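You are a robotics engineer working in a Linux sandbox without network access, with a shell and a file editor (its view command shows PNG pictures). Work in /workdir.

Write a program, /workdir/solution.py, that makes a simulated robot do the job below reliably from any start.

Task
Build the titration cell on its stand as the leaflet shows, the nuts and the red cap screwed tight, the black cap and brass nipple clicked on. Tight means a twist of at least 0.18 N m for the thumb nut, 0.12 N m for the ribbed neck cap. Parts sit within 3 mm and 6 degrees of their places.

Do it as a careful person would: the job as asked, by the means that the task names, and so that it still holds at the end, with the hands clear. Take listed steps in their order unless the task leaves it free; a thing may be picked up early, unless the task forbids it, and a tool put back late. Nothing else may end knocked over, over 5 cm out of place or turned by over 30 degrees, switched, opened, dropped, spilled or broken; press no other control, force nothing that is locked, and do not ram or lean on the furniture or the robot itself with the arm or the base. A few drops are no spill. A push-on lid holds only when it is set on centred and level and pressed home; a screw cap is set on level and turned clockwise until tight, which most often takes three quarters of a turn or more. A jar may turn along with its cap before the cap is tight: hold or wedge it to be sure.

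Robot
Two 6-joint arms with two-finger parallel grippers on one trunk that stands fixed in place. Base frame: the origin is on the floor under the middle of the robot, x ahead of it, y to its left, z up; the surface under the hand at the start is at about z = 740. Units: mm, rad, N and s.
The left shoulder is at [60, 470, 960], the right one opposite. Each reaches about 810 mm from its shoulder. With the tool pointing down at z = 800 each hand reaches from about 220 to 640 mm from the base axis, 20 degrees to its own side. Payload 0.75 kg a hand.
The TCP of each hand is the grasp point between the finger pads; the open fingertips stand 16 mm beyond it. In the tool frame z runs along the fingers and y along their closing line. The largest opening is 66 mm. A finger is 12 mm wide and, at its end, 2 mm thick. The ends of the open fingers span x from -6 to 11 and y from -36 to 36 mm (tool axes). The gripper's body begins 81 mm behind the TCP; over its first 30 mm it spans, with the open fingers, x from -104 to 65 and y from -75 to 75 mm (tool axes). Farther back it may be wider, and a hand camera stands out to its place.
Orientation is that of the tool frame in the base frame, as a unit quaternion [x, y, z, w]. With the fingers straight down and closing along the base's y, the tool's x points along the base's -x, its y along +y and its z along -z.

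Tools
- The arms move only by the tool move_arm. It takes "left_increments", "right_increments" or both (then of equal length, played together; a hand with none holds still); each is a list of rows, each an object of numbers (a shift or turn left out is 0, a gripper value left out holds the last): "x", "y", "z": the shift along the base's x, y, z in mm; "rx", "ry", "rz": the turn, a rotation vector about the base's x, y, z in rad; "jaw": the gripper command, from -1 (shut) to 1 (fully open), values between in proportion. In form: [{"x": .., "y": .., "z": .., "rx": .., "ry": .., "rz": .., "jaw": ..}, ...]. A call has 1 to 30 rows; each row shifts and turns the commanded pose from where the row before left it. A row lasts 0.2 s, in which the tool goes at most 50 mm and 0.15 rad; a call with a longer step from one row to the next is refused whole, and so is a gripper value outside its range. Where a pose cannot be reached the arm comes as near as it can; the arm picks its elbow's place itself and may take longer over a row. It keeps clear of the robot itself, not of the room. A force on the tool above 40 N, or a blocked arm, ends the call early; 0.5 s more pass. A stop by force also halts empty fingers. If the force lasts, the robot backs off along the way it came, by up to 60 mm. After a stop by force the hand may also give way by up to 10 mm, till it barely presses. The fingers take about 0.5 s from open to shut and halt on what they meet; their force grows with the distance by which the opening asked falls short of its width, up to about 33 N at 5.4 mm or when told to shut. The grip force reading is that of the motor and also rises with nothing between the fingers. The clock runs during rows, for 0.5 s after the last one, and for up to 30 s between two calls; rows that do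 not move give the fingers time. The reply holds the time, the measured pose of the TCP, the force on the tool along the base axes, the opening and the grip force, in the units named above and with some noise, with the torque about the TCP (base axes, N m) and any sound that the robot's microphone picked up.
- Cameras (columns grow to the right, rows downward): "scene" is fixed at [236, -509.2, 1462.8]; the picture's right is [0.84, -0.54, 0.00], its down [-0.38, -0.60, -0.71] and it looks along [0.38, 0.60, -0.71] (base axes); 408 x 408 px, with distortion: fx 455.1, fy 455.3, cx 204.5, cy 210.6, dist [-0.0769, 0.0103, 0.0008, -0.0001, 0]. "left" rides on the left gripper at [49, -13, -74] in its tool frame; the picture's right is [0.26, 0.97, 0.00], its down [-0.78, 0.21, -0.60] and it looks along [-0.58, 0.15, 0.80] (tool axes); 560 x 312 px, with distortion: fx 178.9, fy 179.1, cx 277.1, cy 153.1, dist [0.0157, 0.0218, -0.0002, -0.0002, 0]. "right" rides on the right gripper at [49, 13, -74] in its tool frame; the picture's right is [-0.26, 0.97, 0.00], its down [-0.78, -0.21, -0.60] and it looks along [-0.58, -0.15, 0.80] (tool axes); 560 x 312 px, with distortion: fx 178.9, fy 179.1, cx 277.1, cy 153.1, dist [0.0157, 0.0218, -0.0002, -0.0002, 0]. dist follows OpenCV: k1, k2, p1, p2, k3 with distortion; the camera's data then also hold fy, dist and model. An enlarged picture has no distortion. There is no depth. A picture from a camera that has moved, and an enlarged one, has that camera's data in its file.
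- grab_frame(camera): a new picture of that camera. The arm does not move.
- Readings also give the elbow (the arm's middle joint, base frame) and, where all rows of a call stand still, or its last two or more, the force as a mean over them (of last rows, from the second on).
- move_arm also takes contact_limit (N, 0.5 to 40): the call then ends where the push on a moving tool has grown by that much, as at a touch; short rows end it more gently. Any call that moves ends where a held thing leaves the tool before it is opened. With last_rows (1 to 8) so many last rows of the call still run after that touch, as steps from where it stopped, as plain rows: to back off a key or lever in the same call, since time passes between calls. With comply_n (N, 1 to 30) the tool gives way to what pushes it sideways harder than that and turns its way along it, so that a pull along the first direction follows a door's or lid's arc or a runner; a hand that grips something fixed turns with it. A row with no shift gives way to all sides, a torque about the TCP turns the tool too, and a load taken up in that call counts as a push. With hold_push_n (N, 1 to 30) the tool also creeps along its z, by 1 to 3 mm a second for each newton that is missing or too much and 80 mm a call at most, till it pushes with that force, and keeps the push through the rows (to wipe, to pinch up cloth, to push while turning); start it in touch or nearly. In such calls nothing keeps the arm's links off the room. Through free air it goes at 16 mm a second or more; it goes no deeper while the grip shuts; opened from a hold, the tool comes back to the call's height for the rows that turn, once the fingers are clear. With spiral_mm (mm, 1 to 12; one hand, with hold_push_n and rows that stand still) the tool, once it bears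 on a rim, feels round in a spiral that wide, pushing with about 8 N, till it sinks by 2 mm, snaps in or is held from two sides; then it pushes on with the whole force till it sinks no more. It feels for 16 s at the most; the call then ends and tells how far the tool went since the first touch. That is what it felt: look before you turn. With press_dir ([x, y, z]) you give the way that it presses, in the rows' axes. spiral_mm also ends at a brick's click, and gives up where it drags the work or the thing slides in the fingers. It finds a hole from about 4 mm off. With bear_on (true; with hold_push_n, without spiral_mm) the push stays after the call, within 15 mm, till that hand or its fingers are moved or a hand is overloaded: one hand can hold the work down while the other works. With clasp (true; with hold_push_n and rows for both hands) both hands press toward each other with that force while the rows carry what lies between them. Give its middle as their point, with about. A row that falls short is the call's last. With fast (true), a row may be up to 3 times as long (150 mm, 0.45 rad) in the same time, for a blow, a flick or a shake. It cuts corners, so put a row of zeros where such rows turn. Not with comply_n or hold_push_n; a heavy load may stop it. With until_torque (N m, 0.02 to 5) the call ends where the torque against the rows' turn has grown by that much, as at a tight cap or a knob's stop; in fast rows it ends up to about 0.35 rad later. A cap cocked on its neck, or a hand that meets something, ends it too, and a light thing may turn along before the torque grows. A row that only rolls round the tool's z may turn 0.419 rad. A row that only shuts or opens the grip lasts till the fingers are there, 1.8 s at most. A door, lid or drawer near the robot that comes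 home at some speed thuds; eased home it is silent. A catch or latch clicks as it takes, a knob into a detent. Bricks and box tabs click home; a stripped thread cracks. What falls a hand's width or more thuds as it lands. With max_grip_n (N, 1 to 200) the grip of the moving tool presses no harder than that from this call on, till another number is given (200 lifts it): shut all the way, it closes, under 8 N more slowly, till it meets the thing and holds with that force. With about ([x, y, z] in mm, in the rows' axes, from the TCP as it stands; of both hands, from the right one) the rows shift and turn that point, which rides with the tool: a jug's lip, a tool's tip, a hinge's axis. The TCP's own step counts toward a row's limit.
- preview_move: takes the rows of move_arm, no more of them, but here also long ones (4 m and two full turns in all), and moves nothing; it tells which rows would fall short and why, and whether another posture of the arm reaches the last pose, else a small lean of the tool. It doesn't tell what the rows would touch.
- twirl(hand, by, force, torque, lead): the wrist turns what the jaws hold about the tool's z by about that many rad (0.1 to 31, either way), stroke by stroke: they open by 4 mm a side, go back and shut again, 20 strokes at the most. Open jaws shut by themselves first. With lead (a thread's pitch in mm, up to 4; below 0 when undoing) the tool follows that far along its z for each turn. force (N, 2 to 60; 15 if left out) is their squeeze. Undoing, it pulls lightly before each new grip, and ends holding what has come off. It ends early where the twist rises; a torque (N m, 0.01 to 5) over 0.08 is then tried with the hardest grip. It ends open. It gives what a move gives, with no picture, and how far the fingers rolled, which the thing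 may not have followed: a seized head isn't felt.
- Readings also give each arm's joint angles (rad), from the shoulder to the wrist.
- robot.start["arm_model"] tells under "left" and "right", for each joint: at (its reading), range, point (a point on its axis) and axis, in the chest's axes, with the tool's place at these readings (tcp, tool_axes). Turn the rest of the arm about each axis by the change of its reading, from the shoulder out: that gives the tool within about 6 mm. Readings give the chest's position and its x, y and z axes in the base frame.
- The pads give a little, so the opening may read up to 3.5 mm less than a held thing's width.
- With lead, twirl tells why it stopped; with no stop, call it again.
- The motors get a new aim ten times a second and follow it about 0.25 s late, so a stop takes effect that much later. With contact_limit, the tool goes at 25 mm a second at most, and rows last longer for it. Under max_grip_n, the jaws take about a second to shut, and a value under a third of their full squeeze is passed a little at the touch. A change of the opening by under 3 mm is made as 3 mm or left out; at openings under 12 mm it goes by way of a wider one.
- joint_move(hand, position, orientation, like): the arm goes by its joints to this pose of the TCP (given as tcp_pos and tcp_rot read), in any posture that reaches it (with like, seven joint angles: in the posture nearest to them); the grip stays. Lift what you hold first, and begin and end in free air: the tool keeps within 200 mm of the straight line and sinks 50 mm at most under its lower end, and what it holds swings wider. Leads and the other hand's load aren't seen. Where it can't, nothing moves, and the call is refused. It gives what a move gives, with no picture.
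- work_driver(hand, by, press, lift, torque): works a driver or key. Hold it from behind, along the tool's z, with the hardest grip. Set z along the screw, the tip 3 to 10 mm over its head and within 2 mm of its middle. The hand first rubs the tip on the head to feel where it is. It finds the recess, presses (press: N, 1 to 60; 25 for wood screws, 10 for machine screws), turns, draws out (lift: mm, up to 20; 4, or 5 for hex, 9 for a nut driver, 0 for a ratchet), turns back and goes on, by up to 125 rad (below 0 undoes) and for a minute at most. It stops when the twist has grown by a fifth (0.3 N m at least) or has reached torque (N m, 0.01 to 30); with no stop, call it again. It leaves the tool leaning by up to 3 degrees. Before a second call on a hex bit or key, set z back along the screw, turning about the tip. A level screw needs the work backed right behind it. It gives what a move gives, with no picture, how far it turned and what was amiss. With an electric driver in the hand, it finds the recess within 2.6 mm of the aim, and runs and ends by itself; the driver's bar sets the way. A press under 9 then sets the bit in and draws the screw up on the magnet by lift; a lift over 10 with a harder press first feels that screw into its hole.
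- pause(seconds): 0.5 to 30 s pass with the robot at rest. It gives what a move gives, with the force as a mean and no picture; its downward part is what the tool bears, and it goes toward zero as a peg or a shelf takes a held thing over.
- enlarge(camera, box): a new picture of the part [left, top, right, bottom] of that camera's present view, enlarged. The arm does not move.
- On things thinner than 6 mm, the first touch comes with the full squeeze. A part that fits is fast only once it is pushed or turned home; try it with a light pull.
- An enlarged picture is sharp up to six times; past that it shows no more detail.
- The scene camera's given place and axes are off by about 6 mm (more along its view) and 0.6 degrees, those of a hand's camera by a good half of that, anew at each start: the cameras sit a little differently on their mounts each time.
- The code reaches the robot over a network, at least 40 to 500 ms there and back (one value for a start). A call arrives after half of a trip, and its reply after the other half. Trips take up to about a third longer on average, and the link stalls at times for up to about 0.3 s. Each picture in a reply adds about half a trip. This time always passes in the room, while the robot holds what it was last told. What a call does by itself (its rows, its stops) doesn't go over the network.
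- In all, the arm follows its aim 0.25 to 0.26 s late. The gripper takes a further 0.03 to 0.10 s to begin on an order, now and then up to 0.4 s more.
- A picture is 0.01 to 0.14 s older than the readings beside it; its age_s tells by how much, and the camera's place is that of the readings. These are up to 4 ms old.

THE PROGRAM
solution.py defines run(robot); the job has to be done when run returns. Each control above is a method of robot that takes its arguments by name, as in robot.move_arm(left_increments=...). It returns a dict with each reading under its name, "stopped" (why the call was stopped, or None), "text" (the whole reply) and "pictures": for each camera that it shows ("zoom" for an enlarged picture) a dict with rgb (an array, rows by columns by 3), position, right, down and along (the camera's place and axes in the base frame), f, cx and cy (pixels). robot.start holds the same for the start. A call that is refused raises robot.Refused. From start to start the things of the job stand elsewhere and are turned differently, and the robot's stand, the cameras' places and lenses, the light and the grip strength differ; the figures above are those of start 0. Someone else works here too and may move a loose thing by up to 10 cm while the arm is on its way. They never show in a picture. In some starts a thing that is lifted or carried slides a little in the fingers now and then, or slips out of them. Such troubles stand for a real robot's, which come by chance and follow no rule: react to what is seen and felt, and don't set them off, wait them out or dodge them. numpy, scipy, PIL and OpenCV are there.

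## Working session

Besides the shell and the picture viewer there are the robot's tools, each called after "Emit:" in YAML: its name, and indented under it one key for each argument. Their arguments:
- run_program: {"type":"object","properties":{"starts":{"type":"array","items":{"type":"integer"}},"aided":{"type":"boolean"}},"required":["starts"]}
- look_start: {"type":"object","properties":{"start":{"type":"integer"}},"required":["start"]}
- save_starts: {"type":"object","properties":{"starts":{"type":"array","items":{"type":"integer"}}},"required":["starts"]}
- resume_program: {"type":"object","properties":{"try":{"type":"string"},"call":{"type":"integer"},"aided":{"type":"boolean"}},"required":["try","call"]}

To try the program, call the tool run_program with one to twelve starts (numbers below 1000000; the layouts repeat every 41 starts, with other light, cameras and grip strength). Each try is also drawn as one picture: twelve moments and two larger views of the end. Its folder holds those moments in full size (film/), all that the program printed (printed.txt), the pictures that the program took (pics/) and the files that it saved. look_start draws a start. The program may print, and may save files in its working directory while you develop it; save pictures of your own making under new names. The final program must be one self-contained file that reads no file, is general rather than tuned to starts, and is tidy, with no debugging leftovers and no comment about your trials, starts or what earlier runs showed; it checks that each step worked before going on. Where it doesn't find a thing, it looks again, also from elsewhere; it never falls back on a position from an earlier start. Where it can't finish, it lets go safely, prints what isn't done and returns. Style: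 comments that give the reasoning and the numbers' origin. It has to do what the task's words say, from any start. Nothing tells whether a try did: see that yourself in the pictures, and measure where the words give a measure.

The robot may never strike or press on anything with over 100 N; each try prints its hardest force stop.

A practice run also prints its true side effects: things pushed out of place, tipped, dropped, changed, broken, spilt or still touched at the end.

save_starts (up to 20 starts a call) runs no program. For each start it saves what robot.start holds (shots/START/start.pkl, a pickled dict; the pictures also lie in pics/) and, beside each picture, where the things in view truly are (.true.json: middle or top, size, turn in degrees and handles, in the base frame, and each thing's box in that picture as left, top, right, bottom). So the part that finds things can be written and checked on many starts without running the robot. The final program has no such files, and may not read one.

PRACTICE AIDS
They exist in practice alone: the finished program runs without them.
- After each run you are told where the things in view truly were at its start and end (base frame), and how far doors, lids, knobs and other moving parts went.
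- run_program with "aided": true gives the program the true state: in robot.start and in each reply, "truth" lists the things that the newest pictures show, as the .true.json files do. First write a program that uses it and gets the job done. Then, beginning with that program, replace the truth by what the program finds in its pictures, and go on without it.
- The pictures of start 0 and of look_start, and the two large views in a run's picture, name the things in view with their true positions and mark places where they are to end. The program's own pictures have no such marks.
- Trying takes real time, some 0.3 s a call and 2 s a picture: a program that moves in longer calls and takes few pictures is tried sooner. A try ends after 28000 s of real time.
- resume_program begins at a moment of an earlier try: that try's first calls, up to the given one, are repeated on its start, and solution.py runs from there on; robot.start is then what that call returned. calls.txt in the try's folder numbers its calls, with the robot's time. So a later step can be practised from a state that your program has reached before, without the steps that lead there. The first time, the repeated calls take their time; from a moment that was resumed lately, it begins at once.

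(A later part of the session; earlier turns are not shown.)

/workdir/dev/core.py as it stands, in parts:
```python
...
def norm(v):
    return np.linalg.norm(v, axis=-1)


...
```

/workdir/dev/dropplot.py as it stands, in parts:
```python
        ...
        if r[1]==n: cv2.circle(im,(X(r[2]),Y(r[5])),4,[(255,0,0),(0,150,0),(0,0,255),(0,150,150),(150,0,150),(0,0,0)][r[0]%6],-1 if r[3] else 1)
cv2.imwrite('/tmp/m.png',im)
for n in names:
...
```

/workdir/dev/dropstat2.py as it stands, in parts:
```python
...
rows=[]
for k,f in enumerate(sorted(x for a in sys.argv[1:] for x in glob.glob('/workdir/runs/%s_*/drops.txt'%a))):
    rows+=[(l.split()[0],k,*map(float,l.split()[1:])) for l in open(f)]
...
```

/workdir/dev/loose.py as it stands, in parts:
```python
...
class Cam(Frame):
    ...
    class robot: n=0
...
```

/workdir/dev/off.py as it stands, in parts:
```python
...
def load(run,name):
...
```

Emit:
run_program:
  starts: [30,31,32,33,34,35,36,37,38,39,40]

```text
start 30: the program ran to its end; ended at 1630 s after 1067 calls; force stops 0; side effects: none; picture: runs/097_start30/film.png
truly, at the start (base frame, mm): cell stand middle [468.0, 76.0, 813.0], turned -81.0 degrees; cell cup middle [665.0, 265.0, 777.0], turned -71.0 degrees; cell gasket middle [438.0, 230.0, 745.0], turned -91.0 degrees; cell head middle [475.0, 378.0, 754.0], turned -94.0 degrees; spacer middle [375.0, -79.0, 784.0], turned -66.0 degrees; spacer middle [397.0, -129.0, 784.0], turned -66.0 degrees; small stir bar middle [420.0, -179.0, 756.0], turned -66.0 degrees; joint sleeve middle [324.0, -101.0, 754.0], turned -66.0 degrees; joint sleeve middle [347.0, -151.0, 754.0], turned -66.0 degrees; joint sleeve middle [370.0, -201.0, 754.0], turned -66.0 degrees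; septum plug middle [392.0, -252.0, 751.0], turned -66.0 degrees; generator electrode middle [617.0, -145.0, 806.0], turned -89.0 degrees; indicator electrode middle [619.0, -245.0, 810.0], turned -89.0 degrees; gas inlet middle [615.0, -95.0, 807.0], turned -89.0 degrees; bead tube middle [618.0, -195.0, 848.0], turned -89.0 degrees; vent stopper middle [442.0, -229.0, 754.0], turned -66.0 degrees
truly, at the end (base frame, mm): cell stand middle [378.0, 84.0, 813.0], turned -88.0 degrees; cell cup middle [379.0, 83.0, 817.0], turned -91.0 degrees; cell gasket middle [379.0, 84.0, 854.0], turned -110.0 degrees; cell head middle [379.0, 83.0, 873.0], turned -88.0 degrees; spacer middle [376.0, 139.0, 820.0], turned -53.0 degrees; spacer middle [381.0, 29.0, 820.0], turned -28.0 degrees; small stir bar middle [379.0, 83.0, 788.0], turned -180.0 degrees; joint sleeve middle [396.0, 68.0, 872.0], turned -12.0 degrees; joint sleeve middle [395.0, 101.0, 872.0], turned -73.0 degrees; joint sleeve middle [362.0, 100.0, 872.0], turned 44.0 degrees; septum plug middle [363.0, 66.0, 886.0], turned -94.0 degrees; generator electrode middle [395.0, 102.0, 859.0], turned -35.0 degrees; indicator electrode middle [397.0, 68.0, 862.0], turned -52.0 degrees; gas inlet middle [362.0, 100.0, 859.0], turned -62.0 degrees; bead tube middle [396.0, 101.0, 928.0], turned -43.0 degrees; vent stopper middle [396.0, 102.0, 959.0], turned 23.0 degrees
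The titration cell is built.

start 31: the program ran to its end; ended at 1700 s after 1109 calls; force stops 0; side effects: none; picture: runs/097_start31/film.png
truly, at the start (base frame, mm): cell stand middle [531.0, 80.0, 813.0], turned -95.0 degrees; cell cup middle [624.0, 246.0, 777.0], turned -127.0 degrees; cell gasket middle [472.0, 273.0, 745.0], turned -91.0 degrees; cell head middle [450.0, 408.0, 754.0], turned -60.0 degrees; spacer middle [446.0, -96.0, 784.0], turned -118.0 degrees; spacer middle [420.0, -145.0, 784.0], turned -118.0 degrees; small stir bar middle [394.0, -193.0, 756.0], turned -118.0 degrees; joint sleeve middle [397.0, -71.0, 754.0], turned -118.0 degrees; joint sleeve middle [371.0, -119.0, 754.0], turned -118.0 degrees; joint sleeve middle [346.0, -168.0, 754.0], turned -118.0 degrees; septum plug middle [320.0, -216.0, 751.0], turned -118.0 degrees; generator electrode middle [579.0, -140.0, 806.0], turned -86.0 degrees; indicator electrode middle [586.0, -240.0, 810.0], turned -86.0 degrees; gas inlet middle [575.0, -90.0, 807.0], turned -86.0 degrees; bead tube middle [582.0, -190.0, 848.0], turned -86.0 degrees; vent stopper middle [368.0, -242.0, 754.0], turned -118.0 degrees
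truly, at the end (base frame, mm): cell stand middle [416.0, 101.0, 813.0], turned -112.0 degrees; cell cup middle [416.0, 102.0, 817.0], turned -137.0 degrees; cell gasket middle [417.0, 101.0, 854.0], turned -111.0 degrees; cell head middle [416.0, 102.0, 873.0], turned -112.0 degrees; spacer middle [436.0, 152.0, 820.0], turned -144.0 degrees; spacer middle [396.0, 50.0, 820.0], turned -139.0 degrees; small stir bar middle [416.0, 102.0, 788.0], turned 160.0 degrees; joint sleeve middle [424.0, 81.0, 872.0], turned -97.0 degrees; joint sleeve middle [437.0, 112.0, 872.0], turned -127.0 degrees; joint sleeve middle [407.0, 123.0, 872.0], turned -156.0 degrees; septum plug middle [394.0, 93.0, 886.0], turned -154.0 degrees; indicator electrode middle [424.0, 81.0, 862.0], turned -67.0 degrees; gas inlet middle [407.0, 123.0, 859.0], turned -49.0 degrees; bead tube middle [437.0, 112.0, 928.0], turned -96.0 degrees; vent stopper middle [436.0, 112.0, 959.0], turned -177.0 degrees; thumb nut middle [436.0, 152.0, 881.0], turned -144.0 degrees
The titration cell is built.

start 32: the program ran to its end; ended at 1607 s after 1111 calls; force stops 0; side effects: none; picture: runs/097_start32/film.png
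truly, at the start (base frame, mm): cell stand middle [478.0, 89.0, 813.0], turned -94.0 degrees; cell cup middle [634.0, 163.0, 777.0], turned -124.0 degrees; cell gasket middle [374.0, 235.0, 745.0], turned -110.0 degrees; cell head middle [466.0, 386.0, 754.0], turned -90.0 degrees; spacer middle [401.0, -79.0, 784.0], turned -84.0 degrees; spacer middle [407.0, -134.0, 784.0], turned -84.0 degrees; small stir bar middle [413.0, -188.0, 756.0], turned -84.0 degrees; joint sleeve middle [347.0, -85.0, 754.0], turned -84.0 degrees; joint sleeve middle [353.0, -140.0, 754.0], turned -84.0 degrees; joint sleeve middle [359.0, -195.0, 754.0], turned -84.0 degrees; septum plug middle [365.0, -249.0, 751.0], turned -84.0 degrees; generator electrode middle [607.0, -184.0, 806.0], turned -73.0 degrees; indicator electrode middle [637.0, -279.0, 810.0], turned -73.0 degrees; gas inlet middle [593.0, -136.0, 807.0], turned -73.0 degrees; bead tube middle [622.0, -231.0, 848.0], turned -73.0 degrees; vent stopper middle [420.0, -243.0, 754.0], turned -84.0 degrees
truly, at the end (base frame, mm): cell stand middle [404.0, 97.0, 813.0], turned -104.0 degrees; cell cup middle [404.0, 98.0, 817.0], turned -119.0 degrees; cell gasket middle [404.0, 97.0, 854.0], turned -127.0 degrees; cell head middle [403.0, 97.0, 873.0], turned -104.0 degrees; spacer middle [417.0, 150.0, 820.0], turned -66.0 degrees; spacer middle [390.0, 44.0, 820.0], turned -116.0 degrees; small stir bar middle [400.0, 107.0, 788.0], turned 138.0 degrees; joint sleeve middle [415.0, 76.0, 872.0], turned -32.0 degrees; joint sleeve middle [424.0, 110.0, 872.0], turned -82.0 degrees; joint sleeve middle [391.0, 117.0, 872.0], turned -113.0 degrees; septum plug middle [383.0, 85.0, 886.0], turned -115.0 degrees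; generator electrode middle [424.0, 110.0, 859.0], turned 8.0 degrees; indicator electrode middle [416.0, 76.0, 862.0], turned -47.0 degrees; gas inlet middle [391.0, 116.0, 859.0], turned -71.0 degrees; bead tube middle [424.0, 110.0, 928.0], turned -16.0 degrees; vent stopper middle [424.0, 110.0, 959.0], turned -113.0 degrees
Not done: the stir bar is not seen within 3 mm and 6 degrees of its place in the cup.

start 33: the program ran to its end; ended at 1668 s after 1083 calls; force stops 0; side effects: none; picture: runs/097_start33/film.png
truly, at the start (base frame, mm): cell stand middle [497.0, 82.0, 813.0], turned -94.0 degrees; cell cup middle [637.0, 144.0, 777.0], turned -82.0 degrees; cell gasket middle [350.0, 140.0, 745.0], turned -101.0 degrees; cell head middle [441.0, 411.0, 754.0], turned -56.0 degrees; spacer middle [396.0, -61.0, 784.0], turned -56.0 degrees; spacer middle [427.0, -107.0, 784.0], turned -56.0 degrees; small stir bar middle [457.0, -153.0, 756.0], turned -56.0 degrees; joint sleeve middle [350.0, -92.0, 754.0], turned -56.0 degrees; joint sleeve middle [381.0, -138.0, 754.0], turned -56.0 degrees; joint sleeve middle [411.0, -183.0, 754.0], turned -56.0 degrees; septum plug middle [442.0, -229.0, 751.0], turned -56.0 degrees; generator electrode middle [601.0, -107.0, 806.0], turned -83.0 degrees; indicator electrode middle [613.0, -207.0, 810.0], turned -83.0 degrees; gas inlet middle [595.0, -58.0, 807.0], turned -83.0 degrees; bead tube middle [607.0, -157.0, 848.0], turned -83.0 degrees; vent stopper middle [488.0, -199.0, 754.0], turned -56.0 degrees
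truly, at the end (base frame, mm): cell stand middle [416.0, 92.0, 813.0], turned -102.0 degrees; cell cup middle [416.0, 92.0, 817.0], turned -70.0 degrees; cell gasket middle [417.0, 91.0, 854.0], turned -104.0 degrees; cell head middle [416.0, 92.0, 873.0], turned -102.0 degrees; spacer middle [427.0, 146.0, 820.0], turned -40.0 degrees; spacer middle [405.0, 38.0, 820.0], turned -85.0 degrees; joint sleeve middle [428.0, 72.0, 872.0], turned -4.0 degrees; joint sleeve middle [436.0, 106.0, 872.0], turned -91.0 degrees; joint sleeve middle [404.0, 112.0, 872.0], turned -83.0 degrees; septum plug middle [397.0, 80.0, 886.0], turned -86.0 degrees; generator electrode middle [436.0, 106.0, 859.0], turned -36.0 degrees; indicator electrode middle [429.0, 72.0, 862.0], turned -53.0 degrees; gas inlet middle [404.0, 112.0, 859.0], turned -73.0 degrees; bead tube middle [436.0, 106.0, 928.0], turned -94.0 degrees; vent stopper middle [436.0, 106.0, 959.0], turned -88.0 degrees; thumb nut middle [427.0, 146.0, 881.0], turned -165.0 degrees
The titration cell is built.

start 34: the program ran to its end; ended at 1713 s after 1124 calls; force stops 0; side effects: none; picture: runs/097_start34/film.png
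truly, at the start (base frame, mm): cell stand middle [484.0, 79.0, 813.0], turned -104.0 degrees; cell cup middle [637.0, 247.0, 777.0], turned -95.0 degrees; cell gasket middle [400.0, 228.0, 745.0], turned -87.0 degrees; cell head middle [449.0, 376.0, 754.0], turned -106.0 degrees; spacer middle [372.0, -53.0, 784.0], turned -69.0 degrees; spacer middle [392.0, -104.0, 784.0], turned -69.0 degrees; small stir bar middle [411.0, -155.0, 756.0], turned -69.0 degrees; joint sleeve middle [321.0, -72.0, 754.0], turned -69.0 degrees; joint sleeve middle [340.0, -124.0, 754.0], turned -69.0 degrees; joint sleeve middle [360.0, -175.0, 754.0], turned -69.0 degrees; septum plug middle [379.0, -226.0, 751.0], turned -69.0 degrees; generator electrode middle [585.0, -131.0, 806.0], turned -90.0 degrees; indicator electrode middle [585.0, -231.0, 810.0], turned -90.0 degrees; gas inlet middle [585.0, -81.0, 807.0], turned -90.0 degrees; bead tube middle [585.0, -181.0, 848.0], turned -90.0 degrees; vent stopper middle [431.0, -207.0, 754.0], turned -69.0 degrees
truly, at the end (base frame, mm): cell stand middle [391.0, 82.0, 813.0], turned -103.0 degrees; cell cup middle [391.0, 82.0, 817.0], turned -129.0 degrees; cell gasket middle [392.0, 81.0, 854.0], turned -105.0 degrees; cell head middle [391.0, 82.0, 873.0], turned -103.0 degrees; spacer middle [403.0, 136.0, 820.0], turned -43.0 degrees; spacer middle [378.0, 29.0, 820.0], turned -74.0 degrees; joint sleeve middle [404.0, 62.0, 872.0], turned -28.0 degrees; joint sleeve middle [411.0, 94.0, 872.0], turned -53.0 degrees; joint sleeve middle [379.0, 102.0, 872.0], turned -88.0 degrees; septum plug middle [371.0, 70.0, 886.0], turned -95.0 degrees; bead tube middle [411.0, 95.0, 928.0], turned -101.0 degrees; vent stopper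 middle [412.0, 95.0, 959.0], turned -100.0 degrees; thumb nut middle [378.0, 29.0, 881.0], turned -152.0 degrees; thumb nut middle [403.0, 136.0, 881.0], turned 129.0 degrees; ribbed neck cap middle [371.0, 69.0, 887.0], turned -121.0 degrees; hose nipple middle [380.0, 102.0, 915.0], turned -97.0 degrees
The titration cell is built.

start 35: the program ran to its end; ended at 2072 s after 1151 calls; force stops 0; side effects: none; picture: runs/097_start35/film.png
truly, at the start (base frame, mm): cell stand middle [529.0, 76.0, 813.0], turned -86.0 degrees; cell cup middle [608.0, 246.0, 777.0], turned -95.0 degrees; cell gasket middle [364.0, 176.0, 745.0], turned -53.0 degrees; cell head middle [470.0, 391.0, 754.0], turned -94.0 degrees; spacer middle [457.0, -110.0, 784.0], turned -63.0 degrees; spacer middle [483.0, -159.0, 784.0], turned -63.0 degrees; small stir bar middle [508.0, -208.0, 756.0], turned -63.0 degrees; joint sleeve middle [409.0, -135.0, 754.0], turned -63.0 degrees; joint sleeve middle [434.0, -184.0, 754.0], turned -63.0 degrees; joint sleeve middle [459.0, -233.0, 754.0], turned -63.0 degrees; septum plug middle [484.0, -282.0, 751.0], turned -63.0 degrees; generator electrode middle [633.0, -116.0, 806.0], turned -82.0 degrees; indicator electrode middle [647.0, -215.0, 810.0], turned -82.0 degrees; gas inlet middle [626.0, -66.0, 807.0], turned -82.0 degrees; bead tube middle [640.0, -165.0, 848.0], turned -82.0 degrees; vent stopper middle [533.0, -256.0, 754.0], turned -63.0 degrees
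truly, at the end (base frame, mm): cell stand middle [375.0, 10.0, 813.0], turned -96.0 degrees; cell cup middle [375.0, 10.0, 817.0], turned -69.0 degrees; cell gasket middle [375.0, 10.0, 854.0], turned -56.0 degrees; cell head middle [375.0, 10.0, 873.0], turned -97.0 degrees; spacer middle [369.0, -45.0, 820.0], turned -49.0 degrees; joint sleeve middle [389.0, -8.0, 872.0], turned -127.0 degrees; joint sleeve middle [394.0, 25.0, 872.0], turned 8.0 degrees; joint sleeve middle [361.0, 28.0, 872.0], turned -28.0 degrees; septum plug middle [356.0, -4.0, 886.0], turned -28.0 degrees; generator electrode middle [394.0, 25.0, 859.0], turned -46.0 degrees; indicator electrode middle [389.0, -8.0, 862.0], turned -79.0 degrees; gas inlet middle [361.0, 28.0, 859.0], turned -137.0 degrees; bead tube middle [394.0, 25.0, 928.0], turned -54.0 degrees; vent stopper middle [394.0, 25.0, 959.0], turned 9.0 degrees; thumb nut middle [381.0, 64.0, 881.0], turned -128.0 degrees; thumb nut middle [369.0, -45.0, 881.0], turned 149.0 degrees
The titration cell is built.

start 36: the program ran to its end; ended at 1826 s after 1195 calls; force stops 0; side effects: none; picture: runs/097_start36/film.png
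truly, at the start (base frame, mm): cell stand middle [535.0, 72.0, 813.0], turned -89.0 degrees; cell cup middle [631.0, 254.0, 777.0], turned -67.0 degrees; cell gasket middle [382.0, 112.0, 745.0], turned -122.0 degrees; cell head middle [416.0, 369.0, 754.0], turned -72.0 degrees; spacer middle [433.0, -69.0, 784.0], turned -82.0 degrees; spacer middle [441.0, -124.0, 784.0], turned -82.0 degrees; joint sleeve middle [378.0, -77.0, 754.0], turned -82.0 degrees; joint sleeve middle [386.0, -131.0, 754.0], turned -82.0 degrees; joint sleeve middle [394.0, -186.0, 754.0], turned -82.0 degrees; septum plug middle [401.0, -240.0, 751.0], turned -82.0 degrees; generator electrode middle [567.0, -134.0, 806.0], turned -91.0 degrees; indicator electrode middle [565.0, -234.0, 810.0], turned -91.0 degrees; gas inlet middle [568.0, -84.0, 807.0], turned -91.0 degrees; bead tube middle [566.0, -184.0, 848.0], turned -91.0 degrees; vent stopper middle [456.0, -233.0, 754.0], turned -82.0 degrees; thumb nut middle [506.0, 369.0, 748.0], turned -84.0 degrees
truly, at the end (base frame, mm): cell stand middle [405.0, 101.0, 813.0], turned -100.0 degrees; cell cup middle [405.0, 101.0, 817.0], turned -66.0 degrees; cell gasket middle [405.0, 101.0, 854.0], turned -120.0 degrees; cell head middle [405.0, 101.0, 873.0], turned -100.0 degrees; spacer middle [415.0, 156.0, 820.0], turned -102.0 degrees; spacer middle [395.0, 48.0, 820.0], turned -109.0 degrees; joint sleeve middle [419.0, 82.0, 872.0], turned -54.0 degrees; joint sleeve middle [424.0, 114.0, 872.0], turned -85.0 degrees; joint sleeve middle [392.0, 120.0, 872.0], turned -99.0 degrees; septum plug middle [386.0, 88.0, 886.0], turned -114.0 degrees; generator electrode middle [424.0, 114.0, 859.0], turned -24.0 degrees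; indicator electrode middle [419.0, 82.0, 862.0], turned -52.0 degrees; gas inlet middle [392.0, 120.0, 859.0], turned -92.0 degrees; bead tube middle [424.0, 114.0, 928.0], turned -107.0 degrees; vent stopper middle [424.0, 114.0, 959.0], turned -110.0 degrees; thumb nut middle [415.0, 156.0, 881.0], turned 161.0 degrees
The titration cell is built.

start 37: the program ran to its end; ended at 1919 s after 1135 calls; force stops 0; side effects: none; picture: runs/097_start37/film.png
truly, at the start (base frame, mm): cell stand middle [469.0, 55.0, 813.0], turned -96.0 degrees; cell cup middle [616.0, 234.0, 777.0], turned -122.0 degrees; cell gasket middle [428.0, 221.0, 745.0], turned -85.0 degrees; cell head middle [460.0, 368.0, 754.0], turned -94.0 degrees; spacer middle [488.0, -120.0, 784.0], turned -95.0 degrees; spacer middle [483.0, -174.0, 784.0], turned -95.0 degrees; small stir bar middle [478.0, -229.0, 756.0], turned -95.0 degrees; joint sleeve middle [434.0, -114.0, 754.0], turned -95.0 degrees; joint sleeve middle [428.0, -169.0, 754.0], turned -95.0 degrees; joint sleeve middle [423.0, -224.0, 754.0], turned -95.0 degrees; septum plug middle [418.0, -279.0, 751.0], turned -95.0 degrees; generator electrode middle [602.0, -184.0, 806.0], turned -104.0 degrees; indicator electrode middle [577.0, -281.0, 810.0], turned -104.0 degrees; gas inlet middle [614.0, -136.0, 807.0], turned -104.0 degrees; bead tube middle [589.0, -233.0, 848.0], turned -104.0 degrees; vent stopper middle [473.0, -284.0, 754.0], turned -95.0 degrees
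truly, at the end (base frame, mm): cell stand middle [359.0, 20.0, 813.0], turned -92.0 degrees; cell cup middle [360.0, 20.0, 817.0], turned -81.0 degrees; cell gasket middle [360.0, 20.0, 854.0], turned -103.0 degrees; cell head middle [360.0, 21.0, 873.0], turned -92.0 degrees; spacer middle [362.0, 76.0, 820.0], turned -49.0 degrees; spacer middle [358.0, -34.0, 820.0], turned -76.0 degrees; small stir bar middle [360.0, 20.0, 788.0], turned 1.0 degrees; joint sleeve middle [376.0, 4.0, 872.0], turned -121.0 degrees; joint sleeve middle [377.0, 37.0, 872.0], turned -37.0 degrees; joint sleeve middle [345.0, 38.0, 872.0], turned -50.0 degrees; septum plug middle [342.0, 5.0, 886.0], turned -64.0 degrees; indicator electrode middle [376.0, 4.0, 862.0], turned -93.0 degrees; gas inlet middle [344.0, 38.0, 859.0], turned -72.0 degrees; bead tube middle [377.0, 37.0, 928.0], turned -71.0 degrees; vent stopper middle [377.0, 37.0, 959.0], turned -3.0 degrees; thumb nut middle [362.0, 75.0, 881.0], turned 151.0 degrees
The titration cell is built.

start 38: the program ran to its end; ended at 1913 s after 1129 calls; force stops 0; side effects: none; picture: runs/097_start38/film.png
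truly, at the start (base frame, mm): cell stand middle [521.0, 78.0, 813.0], turned -71.0 degrees; cell cup middle [619.0, 239.0, 777.0], turned -73.0 degrees; cell gasket middle [342.0, 184.0, 745.0], turned -79.0 degrees; cell head middle [474.0, 372.0, 754.0], turned -98.0 degrees; spacer middle [431.0, -64.0, 784.0], turned -57.0 degrees; spacer middle [461.0, -110.0, 784.0], turned -57.0 degrees; small stir bar middle [491.0, -156.0, 756.0], turned -57.0 degrees; joint sleeve middle [385.0, -94.0, 754.0], turned -57.0 degrees; joint sleeve middle [415.0, -140.0, 754.0], turned -57.0 degrees; joint sleeve middle [445.0, -186.0, 754.0], turned -57.0 degrees; septum plug middle [475.0, -232.0, 751.0], turned -57.0 degrees; generator electrode middle [638.0, -150.0, 806.0], turned -91.0 degrees; indicator electrode middle [636.0, -250.0, 810.0], turned -91.0 degrees; gas inlet middle [639.0, -100.0, 807.0], turned -91.0 degrees; bead tube middle [637.0, -200.0, 848.0], turned -91.0 degrees; vent stopper middle [521.0, -202.0, 754.0], turned -57.0 degrees
truly, at the end (base frame, mm): cell stand middle [406.0, 105.0, 813.0], turned -80.0 degrees; cell cup middle [406.0, 104.0, 817.0], turned -91.0 degrees; cell gasket middle [406.0, 104.0, 854.0], turned -80.0 degrees; cell head middle [405.0, 104.0, 873.0], turned -80.0 degrees; spacer middle [396.0, 159.0, 820.0], turned -5.0 degrees; spacer middle [415.0, 51.0, 820.0], turned -70.0 degrees; joint sleeve middle [425.0, 91.0, 872.0], turned -125.0 degrees; joint sleeve middle [419.0, 123.0, 872.0], turned -93.0 degrees; joint sleeve middle [386.0, 117.0, 872.0], turned -40.0 degrees; septum plug middle [393.0, 85.0, 886.0], turned -84.0 degrees; generator electrode middle [420.0, 123.0, 859.0], turned -37.0 degrees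; indicator electrode middle [425.0, 91.0, 862.0], turned -92.0 degrees; gas inlet middle [386.0, 117.0, 859.0], turned -50.0 degrees; bead tube middle [420.0, 123.0, 928.0], turned -109.0 degrees; vent stopper middle [420.0, 123.0, 959.0], turned -84.0 degrees; thumb nut middle [415.0, 51.0, 881.0], turned -97.0 degrees
The titration cell is built.

start 39: the program ran to its end; ended at 1621 s after 1072 calls; force stops 0; side effects: none; picture: runs/097_start39/film.png
truly, at the start (base frame, mm): cell stand middle [453.0, 85.0, 813.0], turned -85.0 degrees; cell cup middle [589.0, 168.0, 777.0], turned -93.0 degrees; cell gasket middle [427.0, 231.0, 745.0], turned -89.0 degrees; cell head middle [375.0, 367.0, 754.0], turned -71.0 degrees; spacer middle [409.0, -95.0, 784.0], turned -65.0 degrees; spacer middle [432.0, -145.0, 784.0], turned -65.0 degrees; small stir bar middle [455.0, -195.0, 756.0], turned -65.0 degrees; joint sleeve middle [359.0, -118.0, 754.0], turned -65.0 degrees; joint sleeve middle [382.0, -168.0, 754.0], turned -65.0 degrees; joint sleeve middle [405.0, -218.0, 754.0], turned -65.0 degrees; septum plug middle [429.0, -268.0, 751.0], turned -65.0 degrees; generator electrode middle [638.0, -175.0, 806.0], turned -78.0 degrees; indicator electrode middle [658.0, -273.0, 810.0], turned -78.0 degrees; gas inlet middle [627.0, -126.0, 807.0], turned -78.0 degrees; bead tube middle [648.0, -224.0, 848.0], turned -78.0 degrees; vent stopper middle [479.0, -245.0, 754.0], turned -65.0 degrees
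truly, at the end (base frame, mm): cell stand middle [384.0, 88.0, 813.0], turned -96.0 degrees; cell cup middle [385.0, 88.0, 817.0], turned -122.0 degrees; cell gasket middle [384.0, 88.0, 854.0], turned -110.0 degrees; cell head middle [384.0, 88.0, 873.0], turned -96.0 degrees; spacer middle [390.0, 143.0, 820.0], turned -98.0 degrees; spacer middle [379.0, 34.0, 820.0], turned -67.0 degrees; small stir bar middle [385.0, 89.0, 788.0], turned 174.0 degrees; joint sleeve middle [399.0, 71.0, 872.0], turned -20.0 degrees; joint sleeve middle [402.0, 104.0, 872.0], turned -111.0 degrees; joint sleeve middle [369.0, 106.0, 872.0], turned -80.0 degrees; septum plug middle [366.0, 74.0, 886.0], turned -92.0 degrees; generator electrode middle [403.0, 104.0, 859.0], turned -21.0 degrees; indicator electrode middle [399.0, 71.0, 862.0], turned -101.0 degrees; gas inlet middle [370.0, 106.0, 859.0], turned -44.0 degrees; bead tube middle [402.0, 104.0, 928.0], turned -66.0 degrees; vent stopper middle [402.0, 105.0, 959.0], turned -88.0 degrees
The titration cell is built.

start 40: the program ran to its end; ended at 1632 s after 1062 calls; force stops 0; side effects: none; picture: runs/097_start40/film.png
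truly, at the start (base frame, mm): cell stand middle [512.0, 71.0, 813.0], turned -116.0 degrees; cell cup middle [664.0, 136.0, 777.0], turned -86.0 degrees; cell gasket middle [329.0, 180.0, 745.0], turned -125.0 degrees; cell head middle [478.0, 377.0, 754.0], turned -92.0 degrees; spacer middle [547.0, -88.0, 784.0], turned -87.0 degrees; spacer middle [550.0, -143.0, 784.0], turned -87.0 degrees; small stir bar middle [553.0, -197.0, 756.0], turned -87.0 degrees; joint sleeve middle [492.0, -91.0, 754.0], turned -87.0 degrees; joint sleeve middle [495.0, -146.0, 754.0], turned -87.0 degrees; joint sleeve middle [499.0, -201.0, 754.0], turned -87.0 degrees; septum plug middle [502.0, -256.0, 751.0], turned -87.0 degrees; generator electrode middle [660.0, -169.0, 806.0], turned -84.0 degrees; gas inlet middle [654.0, -119.0, 807.0], turned -84.0 degrees; bead tube middle [665.0, -218.0, 848.0], turned -84.0 degrees; vent stopper middle [557.0, -252.0, 754.0], turned -87.0 degrees; thumb nut middle [535.0, 241.0, 748.0], turned -110.0 degrees
truly, at the end (base frame, mm): cell stand middle [422.0, 91.0, 813.0], turned -117.0 degrees; cell cup middle [422.0, 90.0, 817.0], turned -65.0 degrees; cell gasket middle [422.0, 89.0, 854.0], turned -124.0 degrees; cell head middle [422.0, 90.0, 873.0], turned -118.0 degrees; spacer middle [397.0, 42.0, 820.0], turned -64.0 degrees; small stir bar middle [422.0, 89.0, 788.0], turned 154.0 degrees; joint sleeve middle [429.0, 68.0, 872.0], turned 24.0 degrees; joint sleeve middle [445.0, 98.0, 872.0], turned -3.0 degrees; joint sleeve middle [416.0, 113.0, 872.0], turned -16.0 degrees; septum plug middle [400.0, 83.0, 886.0], turned 1.0 degrees; generator electrode middle [445.0, 98.0, 859.0], turned -40.0 degrees; indicator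 electrode middle [429.0, 69.0, 862.0], turned 2.0 degrees; gas inlet middle [416.0, 112.0, 859.0], turned -68.0 degrees; bead tube middle [445.0, 98.0, 928.0], turned -26.0 degrees; vent stopper middle [445.0, 98.0, 959.0], turned -14.0 degrees; thumb nut middle [447.0, 140.0, 881.0], turned -169.0 degrees
The titration cell is built.
```

```bash
cd /workdir; ls runs/097_start31 runs/097_start31/film; python3 -c "
from PIL import Image
print(Image.open('runs/097_start31/film.png').size)"; cat runs/097_start31/printed.txt; ls runs/097_start31/pics | wc -l; head -3 runs/097_start31/calls.txt
```

```text
runs/097_start31:
calls.txt
film
film.png
pics
printed.txt
solution.py

runs/097_start31/film:
00_0s.png
01_63s.png
02_99s.png
03_176s.png
04_272s.png
05_385s.png
06_595s.png
07_771s.png
08_956s.png
09_1188s.png
10_1391s.png
11_1700s.png
(1280, 1000)
The titration cell is built.
420
1 0.8 s joint_move
2 1.6 s joint_move
3 4.6 s move_arm
```

View /workdir/runs/097_start35/film.png

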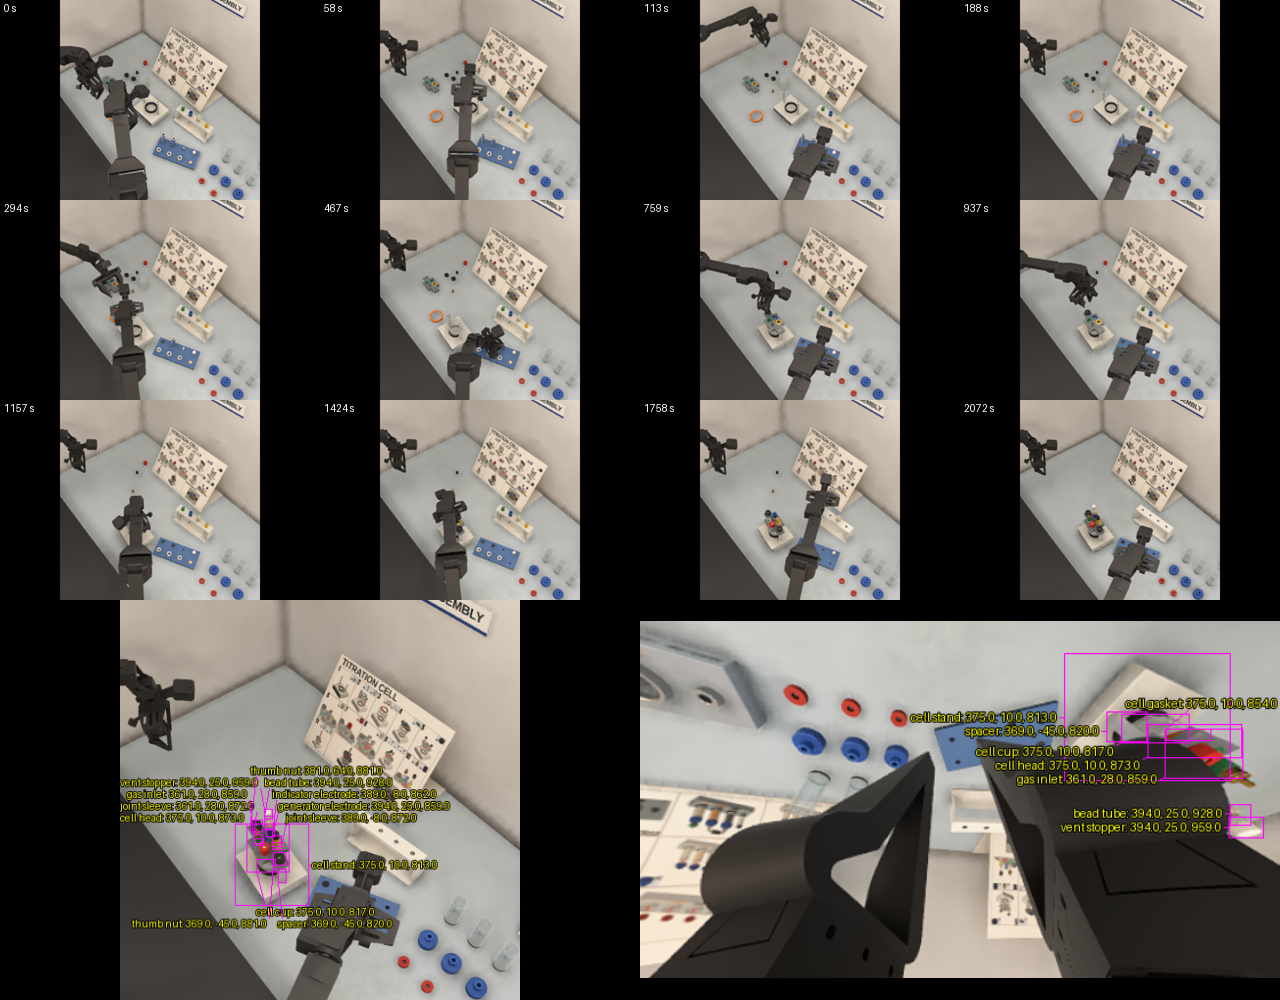

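```bash
cd /workdir; ls runs/097_start31/pics | tail -4; cat runs/097_start31/pics/$(ls runs/097_start31/pics | grep zoom.json | tail -1); cat > /tmp/a.py <<'E'
import glob,json,numpy as np,cv2
tiles=[];ends=[]
for s in range(30,41):
    d='/workdir/runs/097_start%d/pics/'%s
    F=sorted(glob.glob(d+'*_zoom.json'),key=lambda f:int(f.split('/')[-1].split('_')[0]))
    print(s,len(F))
E
python3 - < /tmp/a.py
```

```text
982_zoom.json
982_zoom.png
983_zoom.json
983_zoom.png
{"position": [323.9, 75.3, 1024.8], "right": [-0.6073, 0.782, 0.1402], "down": [0.2144, -0.0086, 0.9767], "along": [0.7651, 0.6232, -0.1623], "f": 252.2, "cx": 290.6, "cy": 210.8, "age_s": 0.115}30 198
31 207
32 201
33 195
34 213
35 214
36 222
37 200
38 203
39 196
40 188
```

```bash
cd /workdir; cat > dev/endview.py <<'E'
import glob,json,numpy as np,cv2,sys
def pics(d):
    F=sorted(glob.glob(d+'/pics/*_zoom.json'),key=lambda f:int(f.split('/')[-1].split('_')[0]))
    return [(f[:-5]+'.png',json.load(open(f))) for f in F]
def label(f,t,w=390):
    im=cv2.imread(f); im=cv2.resize(im,(w,int(w*im.shape[0]/im.shape[1])),interpolation=cv2.INTER_AREA)
    cv2.putText(im,t,(4,16),0,.55,(0,0,255),2); return im
def grid(T,c,out):
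    h=max(t.shape[0] for t in T); w=T[0].shape[1]; M=np.zeros((h*-(-len(T)//c),w*c,3),np.uint8)
    for i,t in enumerate(T): M[i//c*h:i//c*h+t.shape[0],i%c*w:i%c*w+w]=t
    cv2.imwrite(out,M)
T=[];E=[]
for d in sorted(glob.glob('/workdir/runs/%s_*'%sys.argv[1])):
    P=pics(d); s=d.split('start')[-1]; C=[]
    for f,j in P[35:110]:
        ray=np.array(j['along'])+np.array(j['right'])*(280-j['cx'])/j['f']+np.array(j['down'])*(156-j['cy'])/j['f']; ray/=np.linalg.norm(ray)
        t=np.array(j['position'])+230*ray
        if abs(t[2]-800)<12 and 900<j['f']<1400 and 340<t[0]<470 and -20<t[1]<150: C.append((abs(j['f']-1130)/60+abs(t[2]-800)/6,f,j['f']))
    print(s,[(round(c[0],1),c[1].split('/')[-1],c[2]) for c in sorted(C)[:4]])
    if C: T.append(label(min(C)[1],s))
    E+=[label(f,s) for f,_ in P[-2:]]
grid(T,4,'/tmp/m.png'); grid(E,4,'/tmp/m2.png')
E
cat runs/091_start233/pics/308_zoom.json; echo; python3 dev/endview.py 097
```

```text
{"position": [348.0, 140.8, 1011.7], "right": [0.5586, 0.8281, -0.0459], "down": [0.5922, -0.3595, 0.7212], "along": [0.5808, -0.43, -0.6912], "f": 1077.0, "cx": 274.5, "cy": 639.0, "age_s": 0.092}
30 [(np.float64(1.5), '298_zoom.png', 1077.0)]
31 [(np.float64(0.9), '305_zoom.png', 1077.0)]
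32 [(np.float64(1.7), '287_zoom.png', 1077.0)]
33 [(np.float64(2.7), '322_zoom.png', 1075.7)]
34 [(np.float64(1.2), '303_zoom.png', 1077.0)]
35 [(np.float64(1.7), '325_zoom.png', 1077.0)]
36 [(np.float64(1.2), '342_zoom.png', 1077.0)]
37 [(np.float64(2.0), '301_zoom.png', 1077.0)]
38 [(np.float64(1.1), '333_zoom.png', 1075.7)]
39 [(np.float64(1.2), '298_zoom.png', 1077.0)]
40 [(np.float64(1.3), '293_zoom.png', 1077.0)]
```

View /tmp/m.png

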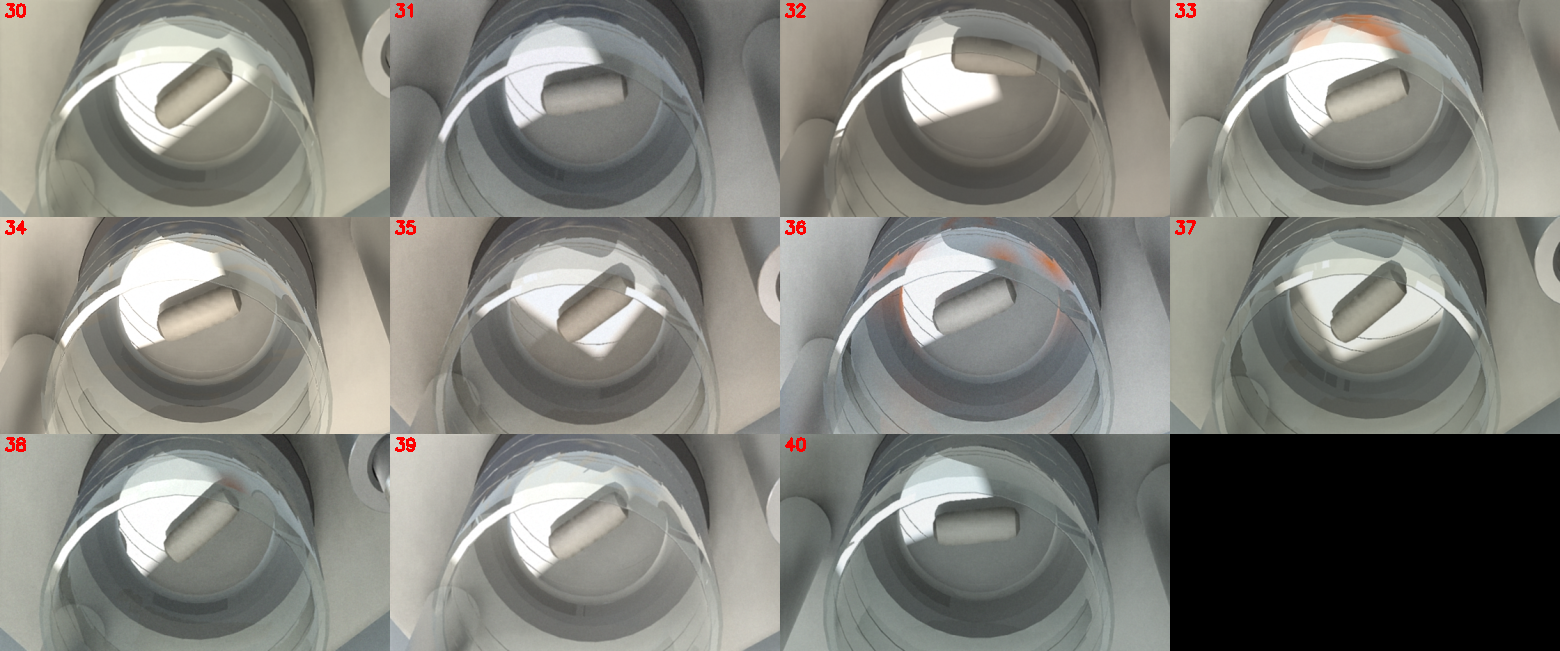

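View /tmp/m2.png

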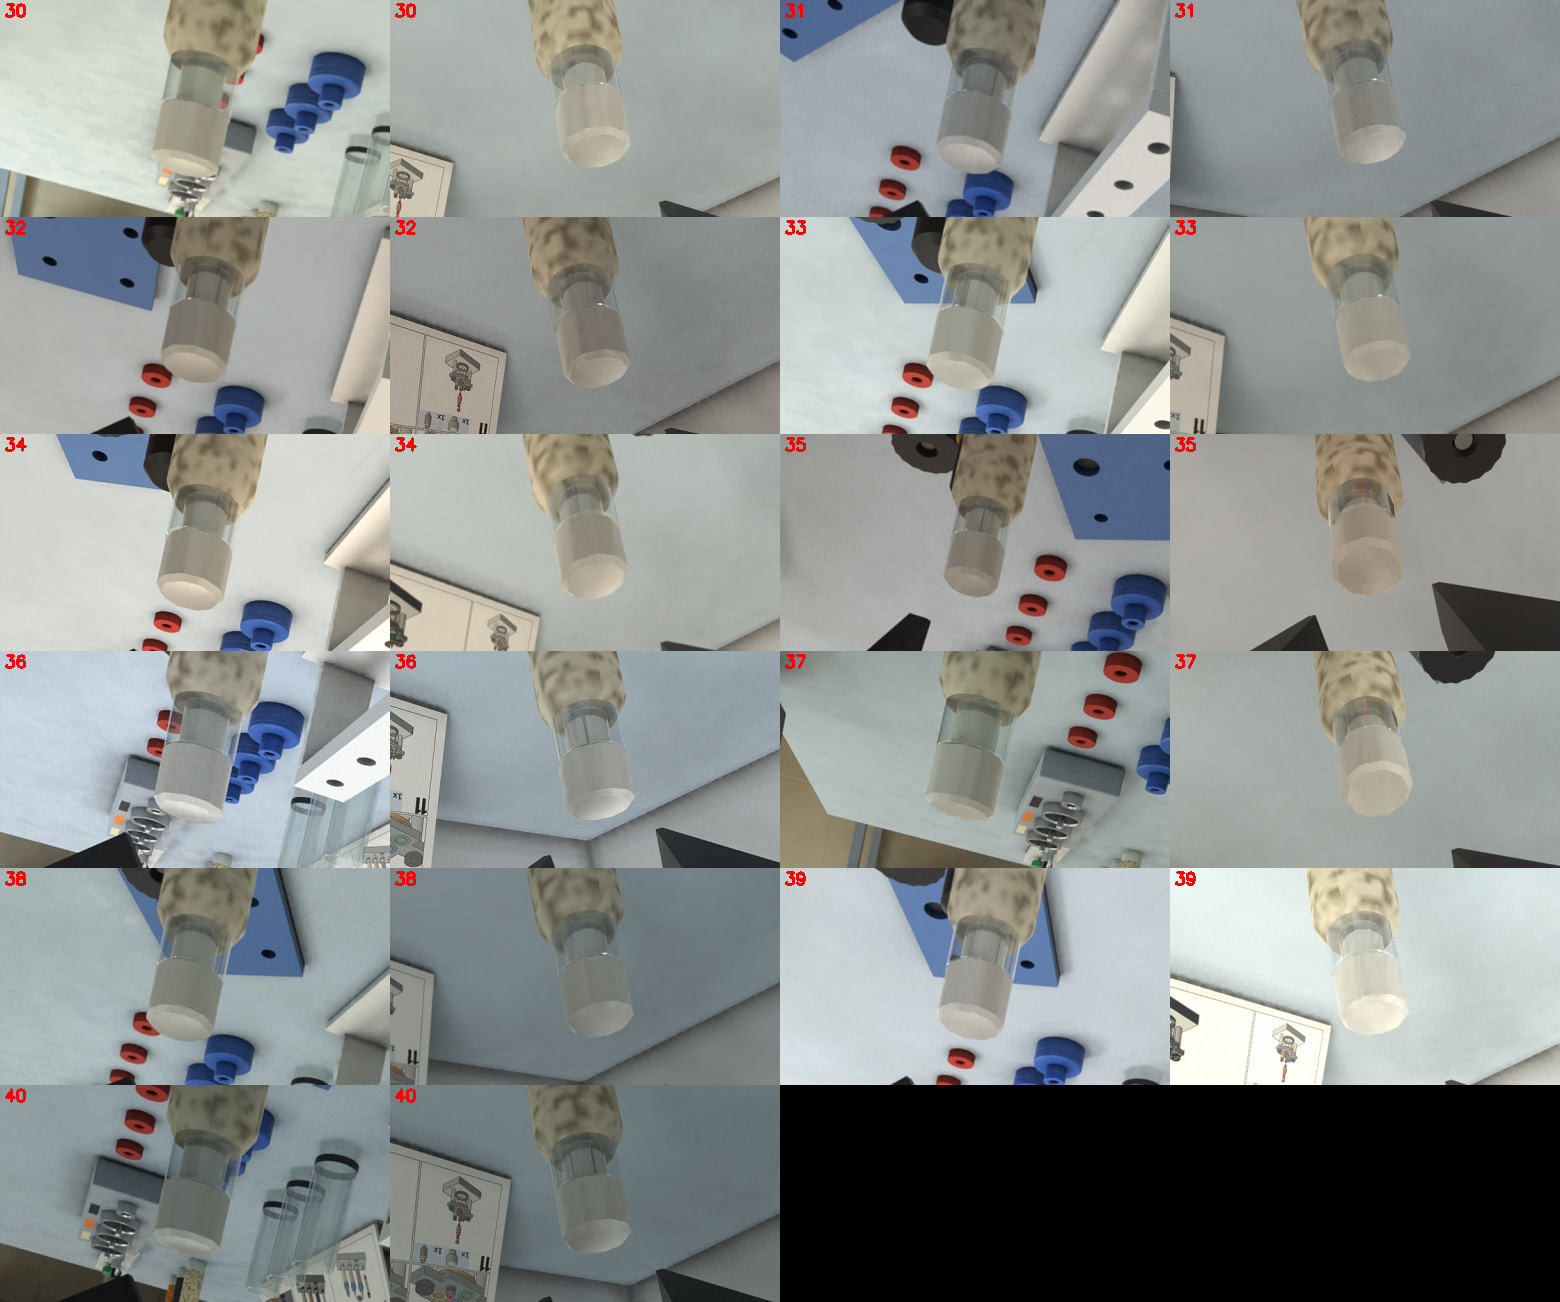

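```bash
cd /workdir; cp solution.py /tmp/final_097.py; for s in 30 31 32 33 34 35 36 37 38 39 40; do echo $s $(grep enlarge runs/097_start$s/calls.txt | tail -1) / $(tail -1 runs/097_start$s/calls.txt); done; cat > solution.py <<'E'
import numpy as np
def run(robot):
    T={}
    def note(r):
        for t in r.get("truth",[]): T[(t["name"],tuple(np.round(np.array(t["centre"])/12).astype(int)))]=t
    note(robot.start)
    for cam in ("left","right","scene"): note(robot.grab_frame(camera=cam))
    s=[t for t in T.values() if t["name"]=="cell stand"][0]; a=np.radians(s["yaw"]); R=np.array([[np.cos(a),np.sin(a)],[-np.sin(a),np.cos(a)]])
    print(len(T),"; ".join("%s %.0f,%.0f,%.0f t%s"%(t["name"].split()[-1],*(R@(np.array(t["centre"][:2])-s["centre"][:2])),t["centre"][2],t["tilt"])+(" y%d"%((t["yaw"]-s["yaw"])%180-90) if "bar" in t["name"] else "") for t in sorted(T.values(),key=lambda t:t["centre"][2])))
E
```

```text
30 1065 1619.9 s enlarge / 1067 1629.8 s move_arm
31 1107 1690.4 s enlarge / 1109 1699.9 s move_arm
32 1109 1597.7 s enlarge / 1111 1607.0 s move_arm
33 1081 1658.1 s enlarge / 1083 1667.6 s move_arm
34 1122 1704.1 s enlarge / 1124 1713.4 s move_arm
35 1148 2060.9 s enlarge / 1151 2072.1 s move_arm
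36 1192 1814.7 s enlarge / 1195 1826.3 s move_arm
37 1133 1909.2 s enlarge / 1135 1919.0 s move_arm
38 1127 1902.6 s enlarge / 1129 1912.5 s move_arm
39 1069 1610.9 s enlarge / 1072 1621.4 s move_arm
40 1059 1621.0 s enlarge / 1062 1632.2 s move_arm
```

Emit:
resume_program:
  try: "runs/097_start35"
  call: 1148
  aided: true

```text
start 35: the program ran to its end; ended at 2063 s after 3 calls; force stops 0; side effects: none; picture: runs/098_start35/film.png
truly, at the start (base frame, mm): cell stand middle [529.0, 76.0, 813.0], turned -86.0 degrees; cell cup middle [608.0, 246.0, 777.0], turned -95.0 degrees; cell gasket middle [364.0, 176.0, 745.0], turned -53.0 degrees; cell head middle [470.0, 391.0, 754.0], turned -94.0 degrees; spacer middle [457.0, -110.0, 784.0], turned -63.0 degrees; spacer middle [483.0, -159.0, 784.0], turned -63.0 degrees; small stir bar middle [508.0, -208.0, 756.0], turned -63.0 degrees; joint sleeve middle [409.0, -135.0, 754.0], turned -63.0 degrees; joint sleeve middle [434.0, -184.0, 754.0], turned -63.0 degrees; joint sleeve middle [459.0, -233.0, 754.0], turned -63.0 degrees; septum plug middle [484.0, -282.0, 751.0], turned -63.0 degrees; generator electrode middle [633.0, -116.0, 806.0], turned -82.0 degrees; indicator electrode middle [647.0, -215.0, 810.0], turned -82.0 degrees; gas inlet middle [626.0, -66.0, 807.0], turned -82.0 degrees; bead tube middle [640.0, -165.0, 848.0], turned -82.0 degrees; vent stopper middle [533.0, -256.0, 754.0], turned -63.0 degrees
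truly, at the end (base frame, mm): cell stand middle [375.0, 10.0, 813.0], turned -96.0 degrees; cell cup middle [375.0, 10.0, 817.0], turned -69.0 degrees; cell head middle [375.0, 10.0, 873.0], turned -97.0 degrees; spacer middle [381.0, 65.0, 820.0], turned -15.0 degrees; spacer middle [369.0, -45.0, 820.0], turned -49.0 degrees; joint sleeve middle [389.0, -8.0, 872.0], turned -127.0 degrees; joint sleeve middle [394.0, 25.0, 872.0], turned 8.0 degrees; joint sleeve middle [361.0, 28.0, 872.0], turned -28.0 degrees; septum plug middle [356.0, -4.0, 886.0], turned -28.0 degrees; generator electrode middle [394.0, 25.0, 859.0], turned -46.0 degrees; indicator electrode middle [389.0, -8.0, 862.0], turned -79.0 degrees; gas inlet middle [361.0, 28.0, 859.0], turned -137.0 degrees; bead tube middle [394.0, 25.0, 928.0], turned -54.0 degrees; vent stopper middle [394.0, 25.0, 959.0], turned 9.0 degrees; thumb nut middle [381.0, 64.0, 881.0], turned -128.0 degrees; thumb nut middle [369.0, -45.0, 881.0], turned 149.0 degrees
18 bar -3,1,788 t90 y-2; stand 0,0,813 t0; cup 0,0,817 t0; spacer -55,0,820 t0; spacer 55,-0,820 t0; gasket 0,0,854 t0; electrode -17,17,859 t0; inlet -16,-16,859 t0; electrode 16,16,862 t0; sleeve 16,16,872 t0; sleeve -17,17,872 t0; sleeve -16,-16,872 t0; head 0,0,873 t0; nut -54,0,881 t0; nut 55,-0,881 t0; plug 16,-17,886 t0; tube -17,17,928 t0; stopper -17,17,959 t0
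```

```bash
cd /workdir; cp /tmp/final_097.py solution.py; ls shots | head -3; ls shots/0 shots/0/pics pics | head -30; python3 - <<'E'
import json,glob
f=glob.glob('/workdir/shots/0/pics/*scene*.true.json')[0]
J=json.load(open(f)); L=J if isinstance(J,list) else J.get('things',J)
print(type(J), len(L))
for t in L:
    if 'bar' in t['name'] or 'cup' in t['name']: print(t)
print({k for t in L for k in t})
E
ls /workdir/runs | head -12; ls /tmp/*leaf* /workdir/dev/*leaf* 2>/dev/null
```

```text
0
1
10
pics:

shots/0:
pics
start.pkl

shots/0/pics:
000_left.json
000_left.png
000_left.true.json
000_right.json
000_right.png
000_right.true.json
000_scene.json
000_scene.png
000_scene.true.json
<class 'dict'> 16
{'name': 'cell cup', 'centre': [625.0, 138.0, 777.0], 'size': [66.0, 66.0, 75.0], 'yaw': -81.0, 'tilt': 0, 'foot_top_z': [740.0, 815.0], 'box': [177, 166, 208, 208]}
{'name': 'small stir bar', 'centre': [514.0, -168.0, 756.0], 'size': [9.0, 9.0, 25.0], 'yaw': -90.0, 'tilt': 0, 'foot_top_z': [744.0, 769.0], 'box': [227, 312, 233, 321]}
{'centre', 'foot_top_z', 'size', 'name', 'tilt', 'box', 'yaw'}
002_start0
003_start0
004_start0
004_start1
005_start1
006_start1
007_start1
008_start1
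009_start0
010_start0
011_start0
012_start0
```

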